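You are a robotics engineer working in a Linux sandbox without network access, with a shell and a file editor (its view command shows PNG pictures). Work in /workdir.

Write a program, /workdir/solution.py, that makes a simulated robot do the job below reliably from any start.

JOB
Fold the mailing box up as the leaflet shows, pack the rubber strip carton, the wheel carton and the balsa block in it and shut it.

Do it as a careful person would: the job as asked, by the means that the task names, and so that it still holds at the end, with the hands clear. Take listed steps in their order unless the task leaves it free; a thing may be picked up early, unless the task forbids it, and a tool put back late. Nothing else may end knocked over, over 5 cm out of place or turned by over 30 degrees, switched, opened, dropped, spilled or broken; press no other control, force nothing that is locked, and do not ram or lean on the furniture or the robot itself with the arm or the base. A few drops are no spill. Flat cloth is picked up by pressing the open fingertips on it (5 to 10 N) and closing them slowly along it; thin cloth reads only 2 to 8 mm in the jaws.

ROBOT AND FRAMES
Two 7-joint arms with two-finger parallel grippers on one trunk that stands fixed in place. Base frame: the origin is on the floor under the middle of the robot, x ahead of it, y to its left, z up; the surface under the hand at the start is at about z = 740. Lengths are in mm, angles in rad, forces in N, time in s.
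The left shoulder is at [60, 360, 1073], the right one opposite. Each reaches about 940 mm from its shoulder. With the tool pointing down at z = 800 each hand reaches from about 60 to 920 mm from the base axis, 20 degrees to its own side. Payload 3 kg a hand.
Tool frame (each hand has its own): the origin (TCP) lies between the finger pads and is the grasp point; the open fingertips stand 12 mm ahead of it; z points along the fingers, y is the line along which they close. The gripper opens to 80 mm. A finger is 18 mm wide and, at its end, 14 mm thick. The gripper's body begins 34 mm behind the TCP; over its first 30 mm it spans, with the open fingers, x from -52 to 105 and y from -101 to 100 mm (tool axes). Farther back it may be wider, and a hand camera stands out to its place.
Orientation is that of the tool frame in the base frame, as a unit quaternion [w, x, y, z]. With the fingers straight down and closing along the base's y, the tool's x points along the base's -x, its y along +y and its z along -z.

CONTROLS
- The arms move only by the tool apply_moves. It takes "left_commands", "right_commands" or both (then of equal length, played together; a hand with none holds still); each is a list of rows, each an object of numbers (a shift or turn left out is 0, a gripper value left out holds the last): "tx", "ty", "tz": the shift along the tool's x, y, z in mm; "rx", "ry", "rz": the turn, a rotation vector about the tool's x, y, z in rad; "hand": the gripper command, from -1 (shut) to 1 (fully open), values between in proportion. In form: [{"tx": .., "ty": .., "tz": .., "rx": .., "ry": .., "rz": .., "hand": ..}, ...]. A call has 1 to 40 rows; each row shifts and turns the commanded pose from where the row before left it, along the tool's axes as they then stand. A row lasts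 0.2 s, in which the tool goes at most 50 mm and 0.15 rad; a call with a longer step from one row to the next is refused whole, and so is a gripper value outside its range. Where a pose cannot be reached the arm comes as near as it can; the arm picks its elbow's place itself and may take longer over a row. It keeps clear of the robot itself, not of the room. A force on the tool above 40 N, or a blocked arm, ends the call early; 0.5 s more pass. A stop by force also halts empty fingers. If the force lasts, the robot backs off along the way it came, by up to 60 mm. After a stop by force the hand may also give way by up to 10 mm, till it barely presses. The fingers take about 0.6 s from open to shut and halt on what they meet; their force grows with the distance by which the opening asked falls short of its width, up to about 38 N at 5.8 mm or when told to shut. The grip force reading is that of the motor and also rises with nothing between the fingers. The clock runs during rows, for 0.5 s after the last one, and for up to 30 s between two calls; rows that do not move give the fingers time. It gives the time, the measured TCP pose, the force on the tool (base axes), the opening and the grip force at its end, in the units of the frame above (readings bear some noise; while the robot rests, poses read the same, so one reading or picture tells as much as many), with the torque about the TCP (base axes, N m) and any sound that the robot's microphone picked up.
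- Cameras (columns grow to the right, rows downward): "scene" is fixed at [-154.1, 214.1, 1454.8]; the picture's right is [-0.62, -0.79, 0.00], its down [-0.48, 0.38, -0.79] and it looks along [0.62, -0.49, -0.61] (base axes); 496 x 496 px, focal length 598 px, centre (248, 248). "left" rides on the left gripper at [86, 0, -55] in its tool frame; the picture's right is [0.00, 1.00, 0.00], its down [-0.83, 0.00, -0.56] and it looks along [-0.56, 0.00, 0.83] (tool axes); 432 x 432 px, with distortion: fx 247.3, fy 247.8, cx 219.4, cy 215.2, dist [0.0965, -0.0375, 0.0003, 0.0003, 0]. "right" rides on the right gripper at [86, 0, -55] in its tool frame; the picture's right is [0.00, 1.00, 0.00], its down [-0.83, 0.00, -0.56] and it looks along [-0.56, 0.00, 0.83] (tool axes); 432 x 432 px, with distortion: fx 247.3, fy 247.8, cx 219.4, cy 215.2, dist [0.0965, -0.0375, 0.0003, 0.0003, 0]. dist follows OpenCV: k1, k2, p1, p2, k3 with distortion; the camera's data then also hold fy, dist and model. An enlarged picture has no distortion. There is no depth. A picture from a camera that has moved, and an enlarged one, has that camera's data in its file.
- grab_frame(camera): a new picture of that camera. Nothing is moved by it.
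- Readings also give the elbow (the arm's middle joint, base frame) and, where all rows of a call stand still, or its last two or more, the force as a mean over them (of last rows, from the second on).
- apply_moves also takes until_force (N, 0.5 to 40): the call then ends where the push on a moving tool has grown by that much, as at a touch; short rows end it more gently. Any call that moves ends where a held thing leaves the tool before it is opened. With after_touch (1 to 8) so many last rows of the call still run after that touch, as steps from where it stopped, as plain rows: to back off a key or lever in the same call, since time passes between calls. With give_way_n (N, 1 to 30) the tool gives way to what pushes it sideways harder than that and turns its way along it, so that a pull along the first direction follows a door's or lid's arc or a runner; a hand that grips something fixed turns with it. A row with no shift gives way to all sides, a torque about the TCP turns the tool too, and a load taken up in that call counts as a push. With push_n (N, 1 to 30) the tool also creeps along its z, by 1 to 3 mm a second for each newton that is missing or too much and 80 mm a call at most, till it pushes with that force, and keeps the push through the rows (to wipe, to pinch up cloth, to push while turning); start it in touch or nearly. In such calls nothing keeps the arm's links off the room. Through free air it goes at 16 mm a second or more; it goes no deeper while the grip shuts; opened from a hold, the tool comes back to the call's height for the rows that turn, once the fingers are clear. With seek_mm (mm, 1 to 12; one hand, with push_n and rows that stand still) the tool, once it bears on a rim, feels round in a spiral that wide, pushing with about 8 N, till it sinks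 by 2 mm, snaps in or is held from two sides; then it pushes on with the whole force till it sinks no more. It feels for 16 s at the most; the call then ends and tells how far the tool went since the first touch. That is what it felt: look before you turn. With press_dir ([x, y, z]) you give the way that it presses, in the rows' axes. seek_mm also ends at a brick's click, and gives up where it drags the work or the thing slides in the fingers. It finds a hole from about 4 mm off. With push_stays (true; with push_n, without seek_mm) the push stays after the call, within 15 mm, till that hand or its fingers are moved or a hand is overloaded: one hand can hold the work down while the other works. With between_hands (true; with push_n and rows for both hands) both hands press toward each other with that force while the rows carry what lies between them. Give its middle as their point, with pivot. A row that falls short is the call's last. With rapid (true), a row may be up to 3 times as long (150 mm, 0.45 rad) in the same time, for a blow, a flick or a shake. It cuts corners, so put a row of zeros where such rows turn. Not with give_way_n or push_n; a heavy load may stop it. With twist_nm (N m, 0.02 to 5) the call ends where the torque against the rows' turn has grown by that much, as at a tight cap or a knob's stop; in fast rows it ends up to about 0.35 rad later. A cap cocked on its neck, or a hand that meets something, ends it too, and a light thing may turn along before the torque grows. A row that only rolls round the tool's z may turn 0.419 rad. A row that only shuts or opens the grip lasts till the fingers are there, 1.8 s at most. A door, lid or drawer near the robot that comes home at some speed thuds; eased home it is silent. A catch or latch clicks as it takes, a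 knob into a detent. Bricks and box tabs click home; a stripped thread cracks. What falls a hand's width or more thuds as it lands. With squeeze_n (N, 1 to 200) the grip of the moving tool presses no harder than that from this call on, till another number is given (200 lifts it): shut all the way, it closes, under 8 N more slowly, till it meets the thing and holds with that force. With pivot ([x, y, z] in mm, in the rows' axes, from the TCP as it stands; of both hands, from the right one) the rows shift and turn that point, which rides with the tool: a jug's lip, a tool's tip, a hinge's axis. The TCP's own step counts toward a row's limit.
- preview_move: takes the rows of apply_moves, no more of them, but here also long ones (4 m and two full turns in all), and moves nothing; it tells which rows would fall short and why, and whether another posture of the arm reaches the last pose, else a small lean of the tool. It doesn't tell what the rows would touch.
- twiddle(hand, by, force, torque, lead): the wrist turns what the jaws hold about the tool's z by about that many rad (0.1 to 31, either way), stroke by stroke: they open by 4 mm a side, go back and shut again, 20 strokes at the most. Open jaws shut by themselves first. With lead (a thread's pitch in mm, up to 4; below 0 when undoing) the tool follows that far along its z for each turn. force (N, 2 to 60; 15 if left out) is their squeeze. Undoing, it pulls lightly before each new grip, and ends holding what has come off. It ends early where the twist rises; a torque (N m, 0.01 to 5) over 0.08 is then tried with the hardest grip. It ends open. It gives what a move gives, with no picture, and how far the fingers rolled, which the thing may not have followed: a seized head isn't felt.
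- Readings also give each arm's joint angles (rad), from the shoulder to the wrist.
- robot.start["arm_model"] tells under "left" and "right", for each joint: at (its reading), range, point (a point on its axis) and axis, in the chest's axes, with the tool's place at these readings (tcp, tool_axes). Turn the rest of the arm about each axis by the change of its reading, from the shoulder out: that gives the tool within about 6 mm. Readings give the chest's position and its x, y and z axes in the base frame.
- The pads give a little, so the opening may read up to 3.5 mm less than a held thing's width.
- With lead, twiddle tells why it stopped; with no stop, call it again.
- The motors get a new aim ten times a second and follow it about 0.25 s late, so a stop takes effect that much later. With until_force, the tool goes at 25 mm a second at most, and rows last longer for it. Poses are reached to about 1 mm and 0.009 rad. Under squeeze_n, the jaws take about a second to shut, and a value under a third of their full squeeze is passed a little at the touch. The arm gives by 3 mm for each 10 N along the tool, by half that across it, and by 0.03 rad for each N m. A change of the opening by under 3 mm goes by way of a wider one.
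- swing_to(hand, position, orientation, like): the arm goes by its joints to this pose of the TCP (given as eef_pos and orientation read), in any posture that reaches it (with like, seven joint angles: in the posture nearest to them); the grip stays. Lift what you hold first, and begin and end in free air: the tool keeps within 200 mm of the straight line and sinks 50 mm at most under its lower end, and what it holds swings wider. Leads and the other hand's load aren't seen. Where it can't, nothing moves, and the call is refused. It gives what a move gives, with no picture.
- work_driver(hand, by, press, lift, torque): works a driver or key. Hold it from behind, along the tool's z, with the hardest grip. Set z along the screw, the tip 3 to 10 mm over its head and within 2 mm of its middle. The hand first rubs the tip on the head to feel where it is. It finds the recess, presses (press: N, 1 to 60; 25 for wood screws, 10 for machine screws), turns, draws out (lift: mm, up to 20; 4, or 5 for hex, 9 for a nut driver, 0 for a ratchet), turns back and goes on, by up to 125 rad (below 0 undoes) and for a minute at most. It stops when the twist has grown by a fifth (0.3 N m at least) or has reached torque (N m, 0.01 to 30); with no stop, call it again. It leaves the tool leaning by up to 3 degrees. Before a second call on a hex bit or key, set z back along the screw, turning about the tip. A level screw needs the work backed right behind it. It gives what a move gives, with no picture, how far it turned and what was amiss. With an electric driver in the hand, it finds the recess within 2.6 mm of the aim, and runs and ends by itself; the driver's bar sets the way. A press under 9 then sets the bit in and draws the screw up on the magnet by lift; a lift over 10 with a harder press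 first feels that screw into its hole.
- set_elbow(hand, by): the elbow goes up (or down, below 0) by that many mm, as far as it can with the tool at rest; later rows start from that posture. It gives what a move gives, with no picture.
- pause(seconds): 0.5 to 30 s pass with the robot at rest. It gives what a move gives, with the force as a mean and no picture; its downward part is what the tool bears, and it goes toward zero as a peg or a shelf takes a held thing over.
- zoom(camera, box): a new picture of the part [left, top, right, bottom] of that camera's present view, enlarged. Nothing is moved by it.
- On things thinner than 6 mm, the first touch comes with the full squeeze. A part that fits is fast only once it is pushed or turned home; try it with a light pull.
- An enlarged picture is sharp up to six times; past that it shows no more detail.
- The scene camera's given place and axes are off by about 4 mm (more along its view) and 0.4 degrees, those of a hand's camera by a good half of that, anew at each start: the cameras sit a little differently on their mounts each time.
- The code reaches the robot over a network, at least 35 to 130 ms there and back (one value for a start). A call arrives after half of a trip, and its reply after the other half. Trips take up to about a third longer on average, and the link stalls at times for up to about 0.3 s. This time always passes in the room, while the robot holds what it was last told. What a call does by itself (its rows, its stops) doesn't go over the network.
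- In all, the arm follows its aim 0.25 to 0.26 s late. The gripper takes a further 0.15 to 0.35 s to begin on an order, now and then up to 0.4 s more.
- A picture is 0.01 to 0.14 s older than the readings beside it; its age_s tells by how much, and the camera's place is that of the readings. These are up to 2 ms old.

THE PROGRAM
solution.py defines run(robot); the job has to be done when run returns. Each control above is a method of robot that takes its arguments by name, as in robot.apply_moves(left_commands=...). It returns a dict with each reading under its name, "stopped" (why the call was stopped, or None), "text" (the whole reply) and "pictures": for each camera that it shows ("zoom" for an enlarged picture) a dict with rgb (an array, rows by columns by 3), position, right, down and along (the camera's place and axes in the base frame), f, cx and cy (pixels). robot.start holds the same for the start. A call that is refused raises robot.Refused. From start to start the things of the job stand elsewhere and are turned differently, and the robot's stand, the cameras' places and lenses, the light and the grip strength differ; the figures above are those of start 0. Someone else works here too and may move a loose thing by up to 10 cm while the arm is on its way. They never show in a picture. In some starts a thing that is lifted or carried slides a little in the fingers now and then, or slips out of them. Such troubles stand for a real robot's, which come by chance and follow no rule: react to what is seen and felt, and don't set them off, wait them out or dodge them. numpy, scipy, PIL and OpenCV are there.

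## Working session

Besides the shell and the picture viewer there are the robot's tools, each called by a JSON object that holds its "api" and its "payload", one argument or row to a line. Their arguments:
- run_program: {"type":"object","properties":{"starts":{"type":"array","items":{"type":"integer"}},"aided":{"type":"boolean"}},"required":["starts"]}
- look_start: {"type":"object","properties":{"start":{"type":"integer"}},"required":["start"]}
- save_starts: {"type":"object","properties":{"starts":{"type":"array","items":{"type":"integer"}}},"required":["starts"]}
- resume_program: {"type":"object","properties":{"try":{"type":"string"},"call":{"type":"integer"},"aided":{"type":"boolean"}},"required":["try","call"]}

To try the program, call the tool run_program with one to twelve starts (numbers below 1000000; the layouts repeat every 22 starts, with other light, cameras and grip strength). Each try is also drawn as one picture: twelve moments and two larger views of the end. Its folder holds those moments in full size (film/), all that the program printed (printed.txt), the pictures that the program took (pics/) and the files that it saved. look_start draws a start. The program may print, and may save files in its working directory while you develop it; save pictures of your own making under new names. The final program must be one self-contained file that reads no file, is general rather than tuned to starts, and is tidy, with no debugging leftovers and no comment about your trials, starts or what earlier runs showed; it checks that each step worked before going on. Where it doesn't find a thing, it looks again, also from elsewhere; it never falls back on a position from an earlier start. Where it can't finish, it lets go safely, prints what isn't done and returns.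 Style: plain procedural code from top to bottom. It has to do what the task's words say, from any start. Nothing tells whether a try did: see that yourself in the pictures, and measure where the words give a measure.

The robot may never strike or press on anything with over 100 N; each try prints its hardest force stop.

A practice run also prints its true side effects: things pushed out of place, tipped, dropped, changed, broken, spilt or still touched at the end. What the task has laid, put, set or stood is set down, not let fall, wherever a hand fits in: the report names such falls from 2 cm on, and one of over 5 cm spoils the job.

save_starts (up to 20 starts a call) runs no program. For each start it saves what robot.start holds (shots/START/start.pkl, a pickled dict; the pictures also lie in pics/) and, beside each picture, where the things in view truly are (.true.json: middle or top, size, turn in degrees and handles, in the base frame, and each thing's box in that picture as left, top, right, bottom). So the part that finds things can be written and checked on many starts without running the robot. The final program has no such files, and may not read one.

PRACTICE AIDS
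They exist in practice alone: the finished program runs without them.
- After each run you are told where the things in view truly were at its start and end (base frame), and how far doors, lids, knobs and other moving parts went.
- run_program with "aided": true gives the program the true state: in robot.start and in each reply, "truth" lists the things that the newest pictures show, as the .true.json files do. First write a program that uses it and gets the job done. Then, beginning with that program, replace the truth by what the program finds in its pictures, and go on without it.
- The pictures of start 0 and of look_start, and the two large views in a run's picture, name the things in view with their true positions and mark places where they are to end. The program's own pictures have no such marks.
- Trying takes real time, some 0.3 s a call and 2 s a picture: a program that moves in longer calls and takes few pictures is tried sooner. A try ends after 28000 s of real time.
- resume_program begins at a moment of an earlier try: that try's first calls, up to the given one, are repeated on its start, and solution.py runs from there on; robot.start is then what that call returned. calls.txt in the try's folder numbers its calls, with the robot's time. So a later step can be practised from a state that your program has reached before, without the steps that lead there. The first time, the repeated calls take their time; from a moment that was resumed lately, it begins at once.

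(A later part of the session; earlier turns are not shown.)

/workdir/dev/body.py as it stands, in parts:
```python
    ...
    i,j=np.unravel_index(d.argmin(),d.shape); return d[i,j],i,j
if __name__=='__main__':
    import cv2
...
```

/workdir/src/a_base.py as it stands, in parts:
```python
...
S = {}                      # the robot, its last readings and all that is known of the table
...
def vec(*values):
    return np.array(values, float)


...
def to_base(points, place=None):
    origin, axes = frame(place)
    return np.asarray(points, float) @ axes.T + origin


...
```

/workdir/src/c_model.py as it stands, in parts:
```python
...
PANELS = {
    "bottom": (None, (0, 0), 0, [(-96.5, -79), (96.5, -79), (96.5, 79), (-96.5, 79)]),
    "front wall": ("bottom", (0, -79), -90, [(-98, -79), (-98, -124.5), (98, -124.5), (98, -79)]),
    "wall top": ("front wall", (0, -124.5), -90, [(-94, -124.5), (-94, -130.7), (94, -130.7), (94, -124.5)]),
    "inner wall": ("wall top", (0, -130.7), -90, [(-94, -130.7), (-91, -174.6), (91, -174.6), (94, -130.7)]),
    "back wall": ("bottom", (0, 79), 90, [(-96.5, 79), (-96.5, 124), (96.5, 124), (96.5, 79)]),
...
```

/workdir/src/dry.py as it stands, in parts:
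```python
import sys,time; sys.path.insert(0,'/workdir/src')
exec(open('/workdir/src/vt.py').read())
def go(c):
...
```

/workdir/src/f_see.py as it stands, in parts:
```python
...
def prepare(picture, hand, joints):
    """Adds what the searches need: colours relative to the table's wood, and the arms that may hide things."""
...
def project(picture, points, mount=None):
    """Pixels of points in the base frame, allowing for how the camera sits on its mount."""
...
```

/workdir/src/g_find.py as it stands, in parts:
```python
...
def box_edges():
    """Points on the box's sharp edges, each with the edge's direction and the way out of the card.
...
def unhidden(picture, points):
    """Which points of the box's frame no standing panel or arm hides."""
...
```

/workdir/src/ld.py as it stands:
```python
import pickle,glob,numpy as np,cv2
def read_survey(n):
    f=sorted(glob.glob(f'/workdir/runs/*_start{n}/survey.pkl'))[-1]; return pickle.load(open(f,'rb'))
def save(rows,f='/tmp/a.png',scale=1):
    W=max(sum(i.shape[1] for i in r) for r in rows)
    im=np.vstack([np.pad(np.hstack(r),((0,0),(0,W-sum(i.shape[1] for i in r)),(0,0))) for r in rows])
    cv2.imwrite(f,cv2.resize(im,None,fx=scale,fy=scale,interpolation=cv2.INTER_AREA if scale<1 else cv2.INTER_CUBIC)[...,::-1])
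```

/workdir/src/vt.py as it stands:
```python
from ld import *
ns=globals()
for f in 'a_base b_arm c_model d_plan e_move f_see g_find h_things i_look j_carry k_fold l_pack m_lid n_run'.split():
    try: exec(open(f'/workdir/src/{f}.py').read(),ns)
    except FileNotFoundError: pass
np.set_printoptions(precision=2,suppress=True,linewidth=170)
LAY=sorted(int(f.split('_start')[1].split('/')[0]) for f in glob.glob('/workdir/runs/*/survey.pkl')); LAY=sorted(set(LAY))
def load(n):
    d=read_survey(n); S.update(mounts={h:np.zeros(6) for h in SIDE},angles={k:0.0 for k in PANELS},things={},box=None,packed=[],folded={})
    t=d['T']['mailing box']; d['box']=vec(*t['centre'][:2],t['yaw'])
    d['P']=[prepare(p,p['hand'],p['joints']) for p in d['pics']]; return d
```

{"api": "run_program", "payload": {
  "starts": [0,9,1],
  "aided": true
}}

```text
start 0: the program ran to its end; ended at 157 s after 76 calls; force stops 0; side effects: none; picture: runs/047_start0/film.png
truly, at the start (base frame, mm): mailing box middle [507.0, -232.0, 741.0], turned -5.0 degrees; rubber strip carton middle [337.0, -560.0, 754.0], turned -128.0 degrees; mailing box inside top [507.0, -230.0, 743.0], turned -5.0 degrees; wheel carton middle [457.0, -584.0, 753.0], turned -27.0 degrees; balsa block middle [475.0, -472.0, 752.0], turned -179.0 degrees; mailing box right lid wing middle [633.0, -41.0, 741.0], turned to 0.0 degrees (shut 90.0, open 0.0); mailing box lid middle [524.0, -35.0, 741.0], turned to 0.0 degrees (shut 90.0, open 0.0); mailing box lid flap middle [533.0, 57.0, 741.0], turned to 0.0 degrees (shut 90.0, open 0.0); mailing box right back ear middle [634.0, -142.0, 741.0], turned to 0.0 degrees (shut 90.0, open 0.0); mailing box back wall middle [516.0, -131.0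, 741.0], turned to -0.0 degrees (shut 90.0, open 0.0); mailing box left lid wing middle [416.0, -22.0, 741.0], turned to 0.0 degrees (shut 90.0, open 0.0); tail fin middle [692.0, 164.0, 770.0], turned -90.0 degrees; thumb nut middle [625.0, 172.0, 751.0], turned 90.0 degrees; propeller unit middle [561.0, 200.0, 771.0], turned -90.0 degrees; wing strut middle [687.0, 200.0, 775.0], turned -90.0 degrees; mailing box left back ear middle [397.0, -121.0, 741.0], turned to 0.0 degrees (shut 90.0, open 0.0)
truly, at the end (base frame, mm): mailing box middle [511.0, -232.0, 741.0], turned -6.0 degrees; rubber strip carton middle [337.0, -560.0, 754.0], turned -128.0 degrees; mailing box inside top [511.0, -230.0, 743.0], turned -6.0 degrees; wheel carton middle [457.0, -584.0, 753.0], turned -27.0 degrees; balsa block middle [475.0, -472.0, 752.0], turned -179.0 degrees; polishing cloth middle [393.0, -761.0, 754.0], its own corners [[282.0, -688.0, 755.0], [308.0, -775.0, 741.0], [508.0, -782.0, 741.0], [452.0, -673.0, 741.0]], 38% lying open; mailing box inner wall middle [495.0, -384.0, 742.0], turned to -0.0 degrees (shut 90.0, open 0.0); fuselage middle [643.0, 350.0, 797.0], turned -90.0 degrees
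truly, parts that move: mailing box right lid wing turns from 90 (shut) to 0 (open) degrees: 0 at the start, 0 to 0 on the way, 0 at the end; mailing box lid turns from 90 (shut) to 0 (open) degrees: 0 at the start, -0.1 to 0 on the way, -0 at the end; mailing box lid flap turns from 90 (shut) to 0 (open) degrees: 0 at the start, 0 to 0 on the way, 0 at the end; mailing box right back ear turns from 90 (shut) to 0 (open) degrees: 0 at the start, 0 to 0.1 on the way, 0.1 at the end; mailing box back wall turns from 90 (shut) to 0 (open) degrees: -0 at the start, -0 to 0.1 on the way, 0 at the end; mailing box left lid wing turns from 90 (shut) to 0 (open) degrees: 0 at the start, 0 to 0 on the way, 0 at the end; mailing box left back ear turns from 90 (shut) to 0 (open) degrees: 0 at the start, -38.9 to 0 on the way, -18.2 at the end; mailing box inner wall turns from 90 (shut) to 0 (open) degrees: 0 at the start, 0 to 0 on the way, -0 at the end
[58] fold up the right side: the box is not where it was
[62] fold up the right side: the box is not where it was
[66] fold up the right side: the box is not where it was
[70] fold up the right side: the box is not where it was
[74] fold up the right side: the box is not where it was
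[76] Not done: fold up the right side, fold in the left front ear, fold in the right front ear, fold in the left back ear, fold in the right back ear, roll in the front wall, pack the rubber strip carton, pack the wheel carton, pack the balsa block, crease the left wing, crease the right wing, crease the flap, shut the lid
t 157.2 LS89 LF-18 LB-18

start 9: the program ran to its end; ended at 169 s after 86 calls; force stops 0; side effects: none; picture: runs/047_start9/film.png
truly, at the start (base frame, mm): mailing box middle [555.0, 170.0, 741.0], turned -6.0 degrees; rubber strip carton middle [435.0, -98.0, 754.0], turned -69.0 degrees; mailing box inside top [555.0, 172.0, 743.0], turned -6.0 degrees; wheel carton middle [573.0, -171.0, 753.0], turned 136.0 degrees; balsa block middle [555.0, -82.0, 752.0], turned 163.0 degrees; mailing box back wall middle [565.0, 271.0, 741.0], turned to -0.0 degrees (shut 90.0, open 0.0); mailing box lid middle [574.0, 367.0, 741.0], turned to 0.0 degrees (shut 90.0, open 0.0); mailing box right back ear middle [683.0, 259.0, 741.0], turned to 0.0 degrees (shut 90.0, open 0.0); mailing box right lid wing middle [683.0, 359.0, 741.0], turned to 0.0 degrees (shut 90.0, open 0.0); mailing box left back ear middle [446.0, 283.0, 741.0], turned to 0.0 degrees (shut 90.0, open 0.0); mailing box left lid wing middle [466.0, 381.0, 741.0], turned to 0.0 degrees (shut 90.0, open 0.0); polishing cloth middle [443.0, -361.0, 754.0], its own corners [[332.0, -288.0, 755.0], [358.0, -375.0, 741.0], [558.0, -382.0, 741.0], [502.0, -273.0, 741.0]], 38% lying open; mailing box lid flap middle [583.0, 459.0, 741.0], turned to 0.0 degrees (shut 90.0, open 0.0); mailing box right side middle [673.0, 158.0, 741.0], turned to 0.0 degrees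 (shut 90.0, open 0.0); mailing box left side middle [436.0, 182.0, 741.0], turned to 0.0 degrees (shut 90.0, open 0.0); box leaflet middle [827.0, 112.0, 873.0], turned -97.0 degrees
truly, at the end (base frame, mm): mailing box middle [559.0, 170.0, 741.0], turned -5.0 degrees; rubber strip carton middle [435.0, -98.0, 754.0], turned -69.0 degrees; mailing box inside top [559.0, 172.0, 743.0], turned -5.0 degrees; wheel carton middle [573.0, -171.0, 753.0], turned 136.0 degrees; balsa block middle [555.0, -82.0, 752.0], turned 163.0 degrees; dust cover middle [437.0, -562.0, 760.0], its own corners [[519.0, -490.0, 743.0], [546.0, -572.0, 741.0], [331.0, -601.0, 743.0], [457.0, -484.0, 741.0]], 25% lying open; propeller unit middle [611.0, 600.0, 771.0], turned -90.0 degrees; fuselage middle [693.0, 750.0, 797.0], turned -90.0 degrees; mailing box lid flap middle [585.0, 459.0, 741.0], turned to 0.0 degrees (shut 90.0, open 0.0); wing pylon middle [675.0, 628.0, 756.0], turned -90.0 degrees; thumb nut middle [675.0, 572.0, 751.0], turned 90.0 degrees; polishing cloth middle [443.0, -361.0, 754.0], its own corners [[332.0, -288.0, 755.0], [358.0, -375.0, 741.0], [558.0, -382.0, 741.0], [502.0, -273.0, 741.0]], 38% lying open; mailing box left lid wing middle [468.0, 380.0, 742.0], turned to 0.0 degrees (shut 90.0, open 0.0)
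truly, parts that move: mailing box back wall turns from 90 (shut) to 0 (open) degrees: -0 at the start, -0 to 0.1 on the way, 0 at the end; mailing box lid turns from 90 (shut) to 0 (open) degrees: 0 at the start, -0.1 to 0 on the way, -0 at the end; mailing box right back ear turns from 90 (shut) to 0 (open) degrees: 0 at the start, 0 to 0.1 on the way, 0.1 at the end; mailing box right lid wing turns from 90 (shut) to 0 (open) degrees: 0 at the start, 0 to 0 on the way, 0 at the end; mailing box left back ear turns from 90 (shut) to 0 (open) degrees: 0 at the start, -67 to 0.1 on the way, -36.8 at the end; mailing box left lid wing turns from 90 (shut) to 0 (open) degrees: 0 at the start, 0 to 0 on the way, 0 at the end; mailing box lid flap turns from 90 (shut) to 0 (open) degrees: 0 at the start, 0 to 0 on the way, 0 at the end; mailing box right side turns from 90 (shut) to 0 (open) degrees: 0 at the start, 0 to 0.1 on the way, 0.1 at the end
[69] fold up the right side: the box is not where it was
[73] fold up the right side: the box is not where it was
[77] fold up the right side: the box is not where it was
[81] fold up the right side: the box is not where it was
[85] fold up the right side: the box is not where it was
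[86] Not done: fold up the right side, fold in the left front ear, fold in the right front ear, fold in the left back ear, fold in the right back ear, roll in the front wall, pack the rubber strip carton, pack the wheel carton, pack the balsa block, crease the left wing, crease the right wing, crease the flap, shut the lid
t 168.7 LS94 LF-37 LB-37

start 1: the program ran to its end; ended at 603 s after 326 calls; force stops 8, the hardest at 42 N; side effects: none; picture: runs/047_start1/film.png
truly, at the start (base frame, mm): mailing box middle [621.0, 83.0, 741.0], turned 15.0 degrees; rubber strip carton middle [818.0, -62.0, 754.0], turned 15.0 degrees; mailing box inside top [620.0, 85.0, 743.0], turned 15.0 degrees; wheel carton middle [897.0, -212.0, 753.0], turned -26.0 degrees; balsa block middle [766.0, -232.0, 752.0], turned 70.0 degrees; mailing box lid middle [568.0, 275.0, 741.0], turned to 0.0 degrees (shut 90.0, open 0.0); mailing box right lid wing middle [672.0, 306.0, 741.0], turned to 0.0 degrees (shut 90.0, open 0.0); mailing box back wall middle [594.0, 182.0, 741.0], turned to -0.0 degrees (shut 90.0, open 0.0); mailing box right back ear middle [708.0, 213.0, 741.0], turned to 0.0 degrees (shut 90.0, open 0.0); box leaflet middle [812.0, 371.0, 873.0], turned -50.0 degrees; mailing box lid flap middle [543.0, 363.0, 741.0], turned to 0.0 degrees (shut 90.0, open 0.0); mailing box left lid wing middle [462.0, 248.0, 741.0], turned to 0.0 degrees (shut 90.0, open 0.0); mailing box right side middle [736.0, 115.0, 741.0], turned to 0.0 degrees (shut 90.0, open 0.0); mailing box left back ear middle [479.0, 149.0, 741.0], turned to 0.0 degrees (shut 90.0, open 0.0); mailing box left front ear middle [534.0, -49.0, 741.0], turned to -0.0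 degrees (shut 90.0, open 0.0); mailing box left side middle [506.0, 52.0, 741.0], turned to 0.0 degrees (shut 90.0, open 0.0)
truly, at the end (base frame, mm): mailing box middle [586.0, 136.0, 742.0], turned 8.0 degrees; rubber strip carton middle [818.0, -62.0, 754.0], turned 15.0 degrees; mailing box inside top [586.0, 137.0, 744.0], turned 8.0 degrees; wheel carton middle [897.0, -212.0, 753.0], turned -26.0 degrees; balsa block middle [766.0, -232.0, 752.0], turned 70.0 degrees; fuselage middle [349.0, 632.0, 797.0], turned -45.0 degrees; wing strut middle [460.0, 582.0, 775.0], turned -45.0 degrees; wing strut middle [486.0, 556.0, 775.0], turned -45.0 degrees; tail fin middle [515.0, 535.0, 770.0], turned -45.0 degrees; wing pylon middle [422.0, 532.0, 756.0], turned -45.0 degrees; propeller unit middle [397.0, 467.0, 771.0], turned -45.0 degrees; thumb nut middle [462.0, 493.0, 751.0], turned 135.0 degrees; mailing box lid flap middle [547.0, 423.0, 741.0], turned to 0.0 degrees (shut 90.0, open 0.0)
truly, parts that move: mailing box lid turns from 90 (shut) to 0 (open) degrees: 0 at the start, -0.5 to 1.2 on the way, -0.1 at the end; mailing box right lid wing turns from 90 (shut) to 0 (open) degrees: 0 at the start, 0 to 0.4 on the way, 0.3 at the end; mailing box back wall turns from 90 (shut) to 0 (open) degrees: -0 at the start, -1.5 to 1.9 on the way, 0.7 at the end; mailing box right back ear turns from 90 (shut) to 0 (open) degrees: 0 at the start, -66.8 to 0.1 on the way, -35.7 at the end; mailing box lid flap turns from 90 (shut) to 0 (open) degrees: 0 at the start, 0 to 0 on the way, 0 at the end; mailing box left lid wing turns from 90 (shut) to 0 (open) degrees: 0 at the start, 0 to 0.4 on the way, 0.3 at the end; mailing box right side turns from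 90 (shut) to 0 (open) degrees: 0 at the start, 0 to 157.1 on the way, 94.3 at the end; mailing box left back ear turns from 90 (shut) to 0 (open) degrees: 0 at the start, -50.8 to 0.3 on the way, -20.4 at the end
[131] fold in the left front ear: the right hand did not get through: stopped in row 4 (right hand): the force on the tool passed its limit at 40 N (the readings are from after the stop); the commanded pose is now the measured one
[145] fold in the left front ear: the right hand did not get through: stopped in row 4 (right hand): the force on the tool passed its limit at 40 N (the readings are from after the stop); the commanded pose is now the measured one
[163] fold in the left front ear: the right hand did not get through: stopped in row 4 (left hand): the force on the tool passed its limit at 40 N (the readings are from after the stop); the commanded pose is now the measured one
[228] fold in the right front ear: the right hand did not get through: stopped in row 15 (left hand): the force on the tool passed its limit at 40 N (the readings are from after the stop); the commanded pose is now the measured one
[243] fold in the right front ear: the right hand did not get through: stopped in row 18 (right hand): the force on the tool passed its limit at 42 N (the readings are from after the stop); the commanded pose is now the measured one
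[276] fold in the left back ear: the left hand did not get through: stopped in row 4 (left hand): the force on the tool passed its limit at 40 N (the readings are from after the stop); the commanded pose is now the measured one
[285] fold in the left back ear: the box is not where it was
[292] fold in the left back ear: the box is not where it was
[306] fold in the left back ear: the left hand did not get through: stopped in row 4 (left hand): the force on the tool passed its limit at 40 N (the readings are from after the stop); the commanded pose is now the measured one
[322] fold in the left back ear: the left hand did not get through: stopped in row 4 (left hand): the force on the tool passed its limit at 40 N (the readings are from after the stop); the commanded pose is now the measured one
[326] Not done: fold in the left back ear, fold in the right back ear, roll in the front wall, pack the rubber strip carton, pack the wheel carton, pack the balsa block, crease the left wing, crease the right wing, crease the flap, shut the lid
t 602.6 LS87 RS94 LF55 RF94 LB-20 RB-36 FW-3
```

```bash
cd /workdir/runs; ls 047_start0; cut -c1-190 047_start0/log.txt | head -90
```

```text
calls.txt
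film
film.png
log.txt
pics
pics.pkl
printed.txt
solution.py
state01.pkl
state02.pkl
state03.pkl
survey.pkl
[0 0s] ===== 0 find the box and the things
[2 2s] go l- r-
[6 10s] go l- r-
[9 17s] go l- r-
[11 20s] go r- l-
[14 26s] go r- l-
[16 28s] fit True (np.int64(564), 566) moved [-1.  -0.1 -1.1] box off [-0.   0.1] yaw 0.1 z 0 tilt 0
[16 28s] thing rubber strip carton [ 340. -556.  232.] score 0.55 err [3. 4.] 0
[16 28s] thing wheel carton [ 460. -580.  328.] score 0.47 err [3. 4.] -5
[16 28s] thing balsa block [ 476. -472.    0.] score 0.61 err [1. 0.] -1
[16 28s] go r- l-
[18 36s] thing rubber strip carton [ 340. -556.  232.] score 0.52 err [3. 4.] 0
[18 36s] thing wheel carton [ 460. -580.  328.] score 0.35 err [3. 4.] -5
[18 36s] thing balsa block [ 476. -472.    0.] score 0.63 err [1. 0.] -1
[18 36s] done find the box and the things cpu 12  box off [-0.   0.1] yaw 0.1 z 0 tilt 0
[18 36s] ===== 1 fold up the left side
[18 36s] go l90@62 r-90@12,-52
[22 51s] fit True (np.int64(84), 105) moved [-0.2  1.1  0.1] box off [ 0.3 -1. ] yaw -0.0 z 0 tilt 0
[23 53s]    . r tips [ 13.6 -52.4   9.3] F [-0.3 -0.7  0.2] w 44.1 | other F [-0.8  0.3  0.9] |  | box off [ 0.3 -1. ] yaw -0.0 z 0 tilt 0
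[24 55s]    . r tips [ 10.8 -52.2   3. ] F [-0.4 -2.7 14. ] w 44.1 | other F [ 0.6 -1.   0. ] |  | box off [ 0.3 -1. ] yaw -0.0 z 0 tilt 0
[25 56s]    . r tips [ 10.8 -52.1   3. ] F [-3.7 -6.  22.9] w 44.1 | other F [ 0.  -0.5  0.2] |  | box off [ 0.3 -1. ] yaw -0.0 z 0 tilt 0
[26 58s]    . l tips [-169.6   63.3    6.5] F [0.  0.  0.1] w 0.0 | other F [-5.1 -6.4 23.6] |  | box off [ 0.3 -1. ] yaw -0.0 z 0 tilt 0
[27 59s]    . l tips [-165.2   62.7    3. ] F [ 0.8 -0.1  0.7] w 0.0 | other F [-4.6 -5.2 25.5] |  | box off [ 0.3 -1. ] yaw -0.0 z 0 tilt 0
[28 60s]    . l tips [-158.6   62.5    1.1] F [ 0.7 -0.3 -1.1] w 0.0 | other F [-4.1 -5.7 23.7] |  | box off [ 0.3 -1. ] yaw -0.0 z 0 tilt 0
[29 61s]    . l tips [-153.9   62.8    1.4] F [-2.7  1.   2.9] w 0.0 | other F [-2.9 -4.7 23.1] |  | box off [ 0.3 -1. ] yaw -0.0 z 0 tilt 0
[30 62s]    . l tips [-153.4   62.8    1.4] F [-10.4   3.6   4.4] w 0.0 | other F [-1.6 -3.7 22.6] |  | box off [ 0.3 -1. ] yaw -0.0 z 0 tilt 0
[31 64s]    . l tips [-146.8   64.1   15.9] F [-10.2   4.6  -1.7] w 0.0 | other F [ 2.6 -3.8 21. ] | LS19 | box off [ 3.3 -0.8] yaw -1.0 z 0 tilt 0
[32 66s]    . l tips [-159.1   61.2    5.1] F [ 0.1 -0.3 -0.1] w 0.0 | other F [ 3.1 -4.1 22.4] | LS10 | box off [ 3.3 -0.8] yaw -1.0 z 0 tilt 0
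[33 67s]    . l tips [-149.9   61.1    1.1] F [0.6 0.1 0.3] w 0.0 | other F [ 2.  -3.1 21. ] | LS10 | box off [ 3.3 -0.8] yaw -1.0 z 0 tilt 0
[34 71s]    . l tips [-83.2  60.8  25.4] F [-1.4  0.1  5.5] w 0.0 | other F [ 3.3 -3.4 22.4] | LS134 | box off [ 4.3 -0.7] yaw -1.0 z 0 tilt 0
[35 72s]    . l tips [-80.8  60.8  23.2] F [-6.4  1.7  8.7] w 0.0 | other F [ 3.9 -3.4 21.4] | LS138 LF-6 LB-6 | box off [ 4.3 -0.7] yaw -1.0 z 0 tilt 0
[36 82s]    . l tips [-80.1  61.   22.3] F [-3.8  0.5  7.8] w 0.0 | other F [ 4.  -2.8 21.4] | LS140 LF-12 LB-12 | box off [ 4.3 -0.7] yaw -1.0 z 0 tilt 0
[37 84s]    . l tips [-130.2   62.2   31.3] F [-0.4 -0.3  0. ] w 0.0 | other F [ 4.6 -2.  20.8] | LS83 | box off [ 4.3 -0.7] yaw -1.0 z 0 tilt 0
[38 85s]    . l tips [-128.7   61.7  131.2] F [-0.2  1.   0.6] w 0.0 | other F [ 3.7 -3.2 21.1] | LS83 | box off [ 4.3 -0.7] yaw -1.0 z 0 tilt 0
[39 86s]    . r tips [  7.4 -51.  129.9] F [0.2 0.8 1. ] w 44.1 | other F [-0.2 -0.5  0.6] | LS83 | box off [ 3.3 -0.8] yaw -1.0 z 1 tilt 0
[41 86s] fit True (np.int64(50), 60) moved [ 2.6  1.3 -0.9] box off [ 0.9 -2.3] yaw -0.2 z 1 tilt 0
[41 86s] angle left side 84.0 score 0.28 | LS83
[41 86s] go l90@62 r-90@12,-52
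[43 86s] fit True (np.int64(60), 66) moved [ 0.3 -0.3 -0.1] box off [ 0.6 -2. ] yaw -0.1 z 1 tilt 0
[44 90s]    . r tips [ 10.6 -49.7   8.6] F [-0.6  0.9 -0.1] w 44.1 | other F [ 0.1  0.2 -0.4] | LS83 | box off [ 0.6 -2. ] yaw -0.1 z 1 tilt 0
[45 92s]    . r tips [ 13.4 -53.3   3. ] F [-2.3  0.4  5.7] w 44.0 | other F [ 0.3  0.  -0.3] | LS83 | box off [ 0.6 -2. ] yaw -0.1 z 0 tilt 0
[46 93s]    . r tips [ 13.5 -53.3   2.9] F [-5.  -0.8 22.4] w 44.0 | other F [0.9 0.4 0.2] | LS83 | box off [ 0.6 -2. ] yaw -0.1 z 0 tilt 0
[47 95s]    . l tips [-127.    61.7   32.4] F [0.2 0.3 0.7] w 0.0 | other F [-5.3 -0.9 22.4] | LS83 | box off [ 0.6 -2. ] yaw -0.1 z 0 tilt 0
[48 97s]    . l tips [-83.8  61.9  23.7] F [-5.3  1.8  8.8] w 0.0 | other F [-4.8 -1.2 22.3] | LS139 LF-7 LB-7 | box off [ 0.6 -2. ] yaw -0.1 z 0 tilt 0
[49 98s]    . l tips [-81.1  62.1  20.6] F [-10.    2.9  13.2] w 0.0 | other F [-3.9 -0.9 21.5] | LS145 LF-21 LB-21 | box off [ 1.6 -1.9] yaw -0.1 z 0 tilt 0
[50 108s]    . l tips [-79.1  61.7  19. ] F [-3.7  0.9  9.2] w 0.0 | other F [-2.2 -0.2 21.8] | LS149 LF-39 LB-39 | box off [ 1.6 -1.9] yaw -0.1 z 0 tilt 0
[51 110s]    . l tips [-130.1   62.6   29.6] F [-0.3 -0.1  0.1] w 0.0 | other F [-3.3 -2.2 23. ] | LS89 LF-18 LB-18 | box off [ 1.6 -1.9] yaw -0.1 z 0 tilt 0
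[52 111s]    . l tips [-129.6   65.   131.1] F [ 0.6 -0.2  0.2] w 0.0 | other F [-2.8 -2.9 24.1] | LS89 LF-18 LB-18 | box off [ 1.6 -1.9] yaw -0.1 z 0 tilt 0
[53 112s]    . r tips [ 15.8 -52.2 127.9] F [ 0.3  0.3 -0.4] w 44.2 | other F [ 1.  -0.9  0.4] | LS89 LF-18 LB-18 | box off [ 1.6 -1.9] yaw -0.1 z 0 tilt 0
[55 112s] fit True (np.int64(57), 61) moved [ 0.9 -0.1 -0.1] box off [ 0.7 -1.9] yaw -0.0 z 0 tilt 0
[55 112s] angle left side 90.0 score 0.37 | LS89 LF-18 LB-18
[55 112s] done fold up the left side cpu 4 LS89 LF-18 LB-18 box off [ 0.7 -1.9] yaw -0.0 z 0 tilt 0
[55 112s] ===== 2 fold up the right side
[55 112s] CARRY [ 510.5 -230.1   -6. ] [ 420. -255.  -10.]
[55 112s] go l90@-96,10 r-
[58 118s] fit False (np.int64(18), 24) moved [0. 0. 0.] box off [ 0.7 -1.9] yaw -0.0 z 0 tilt 0
[58 118s] PRINT fold up the right side: the box is not where it was
[58 118s] go l- r-
[60 122s] fit True (np.int64(174), 177) moved [ 0.9 -2.9 -0.1] box off [-0.5  0.9] yaw 0.1 z 0 tilt 0
[60 122s] thing rubber strip carton None score 0.00 
[60 122s] thing wheel carton None score 0.00 
[60 122s] thing balsa block [ 474. -470.    0.] score 0.53 err [-1.  2.] -1
[60 122s] CARRY [ 511.4 -232.9   -6.1] [ 435. -255.   10.]
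[60 122s] go l90@-96,10 r-
[62 127s] fit False (np.int64(17), 22) moved [0. 0. 0.] box off [-0.5  0.9] yaw 0.1 z 0 tilt 0
[62 127s] PRINT fold up the right side: the box is not where it was
[62 127s] go l- r-
[64 130s] fit True (np.int64(173), 177) moved [ 0.2  0.2 -0.1] box off [-0.7  0.6] yaw 0.2 z 0 tilt 0
[64 130s] thing rubber strip carton None score 0.00 
[64 130s] thing wheel carton None score 0.00 
[64 130s] thing balsa block [ 476. -472.    0.] score 0.56 err [1. 0.] -1
[64 130s] CARRY [ 511.6 -232.7   -6.2] [ 435. -240.  -20.]
[64 130s] go l90@-96,10 r-
[66 135s] fit False (np.int64(18), 23) moved [0. 0. 0.] box off [-0.7  0.6] yaw 0.2 z 0 tilt 0
[66 135s] PRINT fold up the right side: the box is not where it was
[66 135s] go l- r-
[68 138s] fit True (np.int64(175), 177) moved [0.  0.5 0.1] box off [-0.6  0.2] yaw 0.0 z 0 tilt 0
[68 138s] thing rubber strip carton None score 0.00 
[68 138s] thing wheel carton None score 0.00 
[68 138s] thing balsa block [ 474. -470.    0.] score 0.52 err [-1.  2.] -1
[68 138s] CARRY [ 511.6 -232.2   -6. ] [ 435. -240.  -20.]
[68 138s] go l90@-96,10 r-
[70 143s] fit False (np.int64(18), 24) moved [0. 0. 0.] box off [-0.6  0.2] yaw 0.0 z 0 tilt 0
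[70 143s] PRINT fold up the right side: the box is not where it was
[70 143s] go l- r-
[72 146s] fit True (np.int64(174), 177) moved [-0.2 -0.1 -0.2] box off [-0.5  0.2] yaw 0.3 z 0 tilt 0
[72 146s] thing rubber strip carton None score 0.00 
[72 146s] thing wheel carton None score 0.00 
[72 146s] thing balsa block [ 476. -472.    0.] score 0.53 err [1. 0.] -1
[72 146s] CARRY [ 511.4 -232.3   -6.3] [ 435. -240.  -20.]
```

View /workdir/runs/047_start0/film.png

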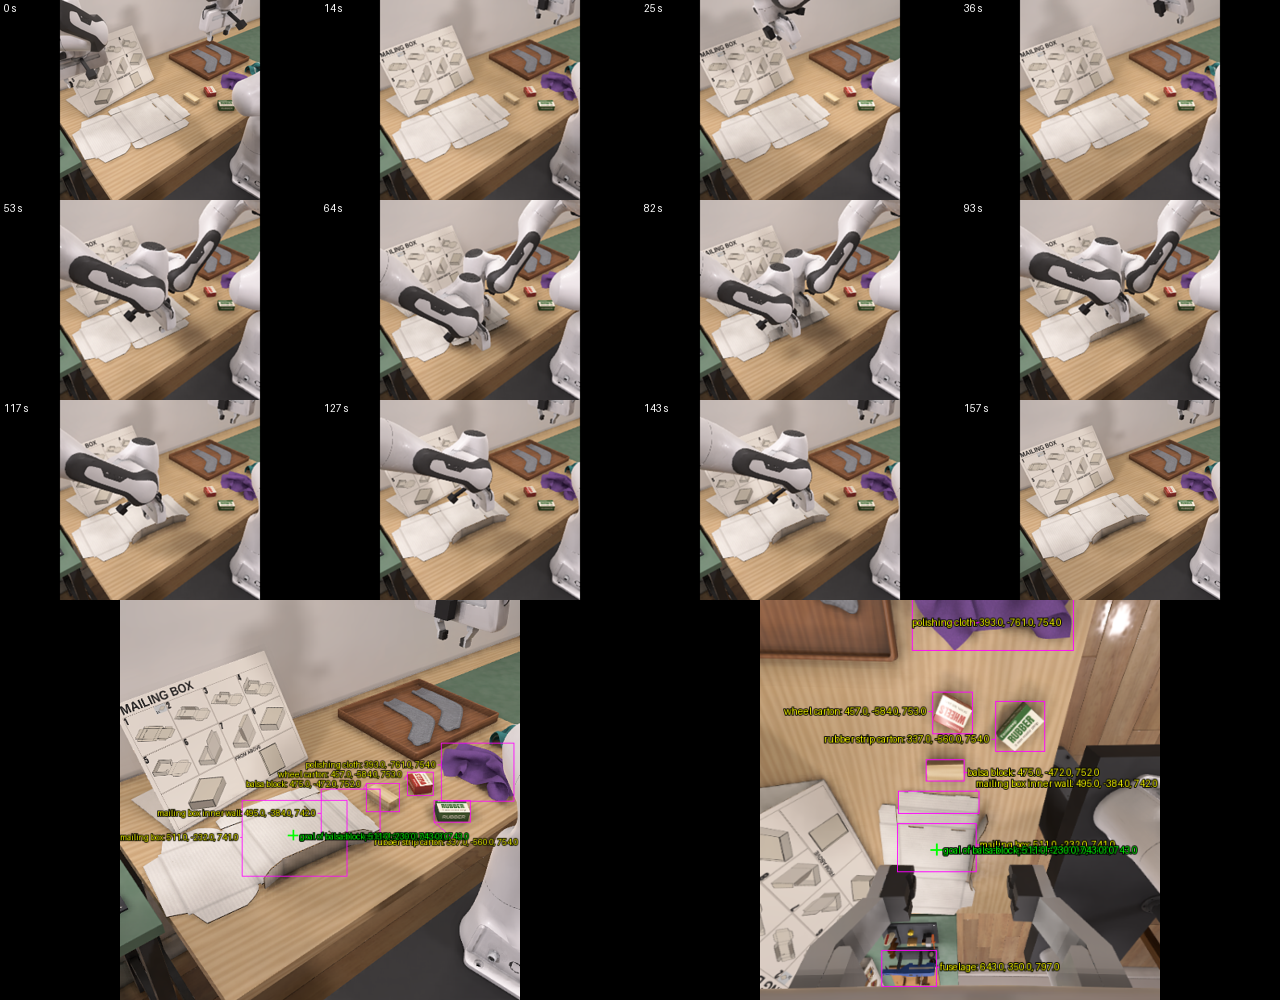

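```bash
cd /workdir/runs; for r in 026 027 028 029 030 031 032 033; do echo "== $r"; grep -E "LS=" ${r}_start9/printed.txt | cut -c1-170 | (head -2; echo ...; tail -1); done; grep -v "   \. " 047_start1/log.txt | cut -c1-170 | sed -n 12,75p
```

```text
== 026
     LS=90 LFE=80 RFE=81 LBE=81 RBE=80 box [0. 0. 1.] yaw 0.0 tilt 0
...
== 027
     LS=90 RS=75 LFE=80 RFE=81 LBE=81 RBE=80 box [0. 0. 2.] yaw 0.0 tilt 0
...
== 028
     LS=89 RS=75 LFE=81 RFE=81 LBE=81 RBE=80 FW=23 WT=14 IW=13 box [0. 0. 1.] yaw 0.0 tilt 0
     LS=90 RS=75 LFE=88 RFE=81 LBE=81 RBE=80 FW=57 WT=15 IW=11 box [0. 0. 1.] yaw 0.0 tilt 0
...
== 029
...
== 030
...
== 031
     LS=90 RS=75 LFE=88 RFE=81 LBE=81 RBE=80 FW=59 WT=13 IW=10 box [0. 0. 1.] yaw 0.0 tilt 0
    rest LS=90 RS=75 LFE=84 RFE=81 LBE=81 RBE=80 FW=26 WT=3 IW=1 box [0. 0. 1.] yaw 0.0 tilt 0
...
== 032
     LS=90 RS=75 LFE=88 RFE=81 LBE=81 RBE=80 FW=57 WT=13 IW=11 box [0. 0. 1.] yaw 0.0 tilt 0
    rest LS=90 RS=75 LFE=84 RFE=81 LBE=81 RBE=80 FW=25 WT=3 IW=1 box [0. 0. 1.] yaw 0.0 tilt 0
...
== 033
     LS=90 RS=75 LFE=88 RFE=81 LBE=81 RBE=80 FW=63 WT=8 IW=6 box [1. 1. 1.] yaw 1.0 tilt 0
     LS=90 RS=74 LFE=89 RFE=85 LBE=81 RBE=80 FW=77 WT=10 IW=7 box [1. 1. 1.] yaw 1.0 tilt 0
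...
[21 41s] thing rubber strip carton [816. -64.  16.] score 0.45 err [-2. -2.] 1
[21 41s] thing wheel carton [ 896. -212.  336.] score 0.17 err [-1.  0.] 2
[21 41s] thing balsa block [ 768. -232.   72.] score 0.60 err [2. 0.] 2
[21 41s] done find the box and the things cpu 12  box off [-0.1  0.5] yaw -0.5 z 0 tilt 0
[21 41s] ===== 1 fold up the left side
[21 41s] go r-90@-62 l90@12,52
[26 57s] fit True (np.int64(98), 104) moved [-0.4  0.7 -0.2] box off [ 0.1 -0.3] yaw -0.3 z 0 tilt 0
[46 93s] fit True (np.int64(50), 58) moved [3.5 0.3 0.6] box off [-0.2  0.5] yaw 0.1 z 0 tilt 0
[46 93s] angle left side 82.0 score 0.30 | LS83
[46 93s] go r-90@-62 l90@12,52
[48 93s] fit True (np.int64(53), 69) moved [ 0. -0.  0.] box off [-0.2  0.6] yaw 0.0 z 0 tilt 0
[62 120s] fit True (np.int64(52), 58) moved [ 1.1 -0.7  0.1] box off [-0.   1.3] yaw -0.0 z 0 tilt 0
[62 120s] angle left side 90.0 score 0.38 | LS91 LF-26 LB-26
[62 120s] done fold up the left side cpu 4 LS91 LF-26 LB-26 box off [-0.   1.3] yaw -0.0 z 0 tilt 0
[62 120s] ===== 2 fold up the right side
[62 120s] go l180@62 r-90@-58,-58
[66 125s] fit True (np.int64(47), 70) moved [1.  1.4 0.1] box off [-1.4  0.2] yaw -0.1 z 0 tilt 0
[103 180s] fit True (np.int64(27), 39) moved [-2.3 -6.   3.4] box off [-0.3 11.6] yaw 0.6 z 0 tilt 0
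[103 180s] angle right side 80.0 score 0.46 | LS90 RS81 LF-26 LB-26
[103 180s] go l180@62 r-90@-58,-58
[107 184s] fit True (np.int64(41), 47) moved [-3.2  9.4 -0.1] box off [-0.4  1.7] yaw 0.6 z 0 tilt 0
[121 210s] fit True (np.int64(37), 40) moved [-0.5  0.7 -0.1] box off [-0.1  0.9] yaw 0.8 z 0 tilt 0
[121 210s] angle right side 92.0 score 0.45 | LS90 RS93 LF-26 RF-36 LB-26 RB-36
[121 210s] done fold up the right side cpu 3 LS90 RS93 LF-26 RF-36 LB-26 RB-36 box off [-0.1  0.9] yaw 0.8 z 0 tilt 0
[121 210s] ===== 3 fold in the left front ear
[121 210s] go r-90 l90@0,60
[125 216s] fit True (np.int64(47), 60) moved [-0.6  0.4  0.1] box off [0.3 0.3] yaw 0.6 z 0 tilt 0
[131 224s] STOP apply_moves stopped in row 4 (right hand): the force on the tool passed its limit at 40 N (the readings are from after the
[131 224s] PRINT fold in the left front ear: the right hand did not get through: stopped in row 4 (right hand): the force on the tool passed its limit at 40 N (the readin
[133 227s] go l- r-
[136 233s] fit True (np.int64(101), 102) moved [ 1.9 -0.2  0.1] box off [-0.1  1.7] yaw 0.6 z 1 tilt 0
[136 233s] thing rubber strip carton None score 0.00 
[136 233s] thing wheel carton None score 0.00 
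[136 233s] thing balsa block None score 0.00 
[136 233s] go r-90 l90@0,60
[140 241s] fit True (np.int64(47), 60) moved [-1.1  1.5 -0.1] box off [ 0.4 -0.1] yaw 0.7 z 1 tilt 0
[145 248s] STOP apply_moves stopped in row 4 (right hand): the force on the tool passed its limit at 40 N (the readings are from after the
[145 248s] PRINT fold in the left front ear: the right hand did not get through: stopped in row 4 (right hand): the force on the tool passed its limit at 40 N (the readin
[147 250s] go l- r-
[150 257s] fit True (np.int64(100), 100) moved [ 0.8 -1.2  0.1] box off [0.1 1.3] yaw 0.6 z 1 tilt 0
[150 257s] thing rubber strip carton None score 0.00 
[150 257s] thing wheel carton None score 0.00 
[150 257s] thing balsa block None score 0.00 
[150 257s] go r-90 l90@0,60
[154 265s] fit True (np.int64(44), 60) moved [-0.9  0.7  0. ] box off [0.7 0.4] yaw 0.6 z 1 tilt 0
[163 289s] STOP apply_moves stopped in row 4 (left hand): the force on the tool passed its limit at 40 N (the readings are from after the 
[163 289s] PRINT fold in the left front ear: the right hand did not get through: stopped in row 4 (left hand): the force on the tool passed its limit at 40 N (the reading
[165 292s] go l- r-
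[168 299s] fit True (np.int64(99), 99) moved [ 3.4  8.9 -1.8] box off [0.6 1.6] yaw 0.4 z 1 tilt 0
[168 299s] thing rubber strip carton None score 0.00 
[168 299s] thing wheel carton None score 0.00 
[168 299s] thing balsa block None score 0.00 
[168 299s] go r-90 l90@0,60
[172 306s] fit True (np.int64(43), 60) moved [-0.3  1.4 -0.2] box off [0.5 0.1] yaw 0.6 z 1 tilt 0
[186 335s] fit True (np.int64(39), 66) moved [-3.5  2.4 -4.2] box off [0.3 1.8] yaw -0.2 z 0 tilt 0
[186 335s] angle left front ear 93.0 score 0.35 | LS95 RS93 LF94 RF-36 LB-26 RB-36
[186 335s] done fold in the left front ear cpu 9 LS95 RS93 LF94 RF-36 LB-26 RB-36 box off [0.3 1.8] yaw -0.2 z 0 tilt 0
[186 335s] ===== 4 fold in the right front ear
[186 335s] go r0 l90@0,148
[190 341s] fit True (np.int64(59), 63) moved [-0.5  0.6 -0.2] box off [0.7 1.1] yaw 0.0 z 0 tilt 0
[203 369s] fit True (np.int64(54), 66) moved [ 3.  -0.   0.4] box off [0.7 1.1] yaw 0.6 z 1 tilt 0
[203 369s] angle right front ear 85.0 score 0.28 | LS95 RS93 LF94 RF-15 LB-26 RB-36
[203 369s] go r-90 l90@0,148
[206 373s] fit True (np.int64(53), 92) moved [1.2 1.1 0.4] box off [-0.7  0.3] yaw 0.2 z 1 tilt 0
```

```bash
cd /workdir/src; cat > vp.py <<'EOF'
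import sys; sys.path.insert(0,'/workdir/src')
exec(open('/workdir/src/vt.py').read())
TN={'left wing':'left lid wing','right wing':'right lid wing','flap':'lid flap'}
def pics(run): return {p['n']:p for p in pickle.load(open(glob.glob(f'/workdir/runs/{run}')[0]+'/pics.pkl','rb'))}
def setup(p,true_box=False,true_angles=False):
    S.update(mounts=p['mounts'],angles=dict(p['angles']),things=dict(p['things']),box=None if p['box'] is None else p['box'].copy(),packed=[],folded={})
    t=p['T'].get('mailing box')
    if true_box: S['box']=vec(*t['centre'][:2],t['yaw'])
    if true_angles:
        for k in PANELS:
            q=p['T'].get('mailing box '+TN.get(k,k))
            if q: S['angles'][k]=q['now']
    return prepare(p,p['hand'],p['joints'])
def overlay(p,P,k=2,edges=True):
    im=cv2.resize(p['rgb'],None,fx=k,fy=k,interpolation=cv2.INTER_CUBIC)
    if edges and S['box'] is not None:
        E=box_edges(); E=E[unhidden(P,E[:,0])]
        for e,q in zip(E,project(P,to_base(E[:,0]))): cv2.circle(im,tuple(np.round((q+.5)*k*16-8).astype(int)),int(1.2*16),(255,0,0) if e[2].any() else (0,0,255),-1,cv2.LINE_AA,4)
    cv2.putText(im,f"{p['n']} {p['hand']}",(5,20),0,0.7,(0,120,0),2); return im[:int(300*k)]
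if __name__=='__main__' and len(sys.argv)>2:
    A=pics(sys.argv[1]); ims=[]
    for n in sys.argv[2:]:
        p=A[int(n)]; ims.append(overlay(p,setup(p,True),1.5))
    save([ims[i:i+2] for i in range(0,len(ims),2)])
EOF
python3 vp.py 047_start1 102 103 202 203 136 186
```

```text
(no output)
```

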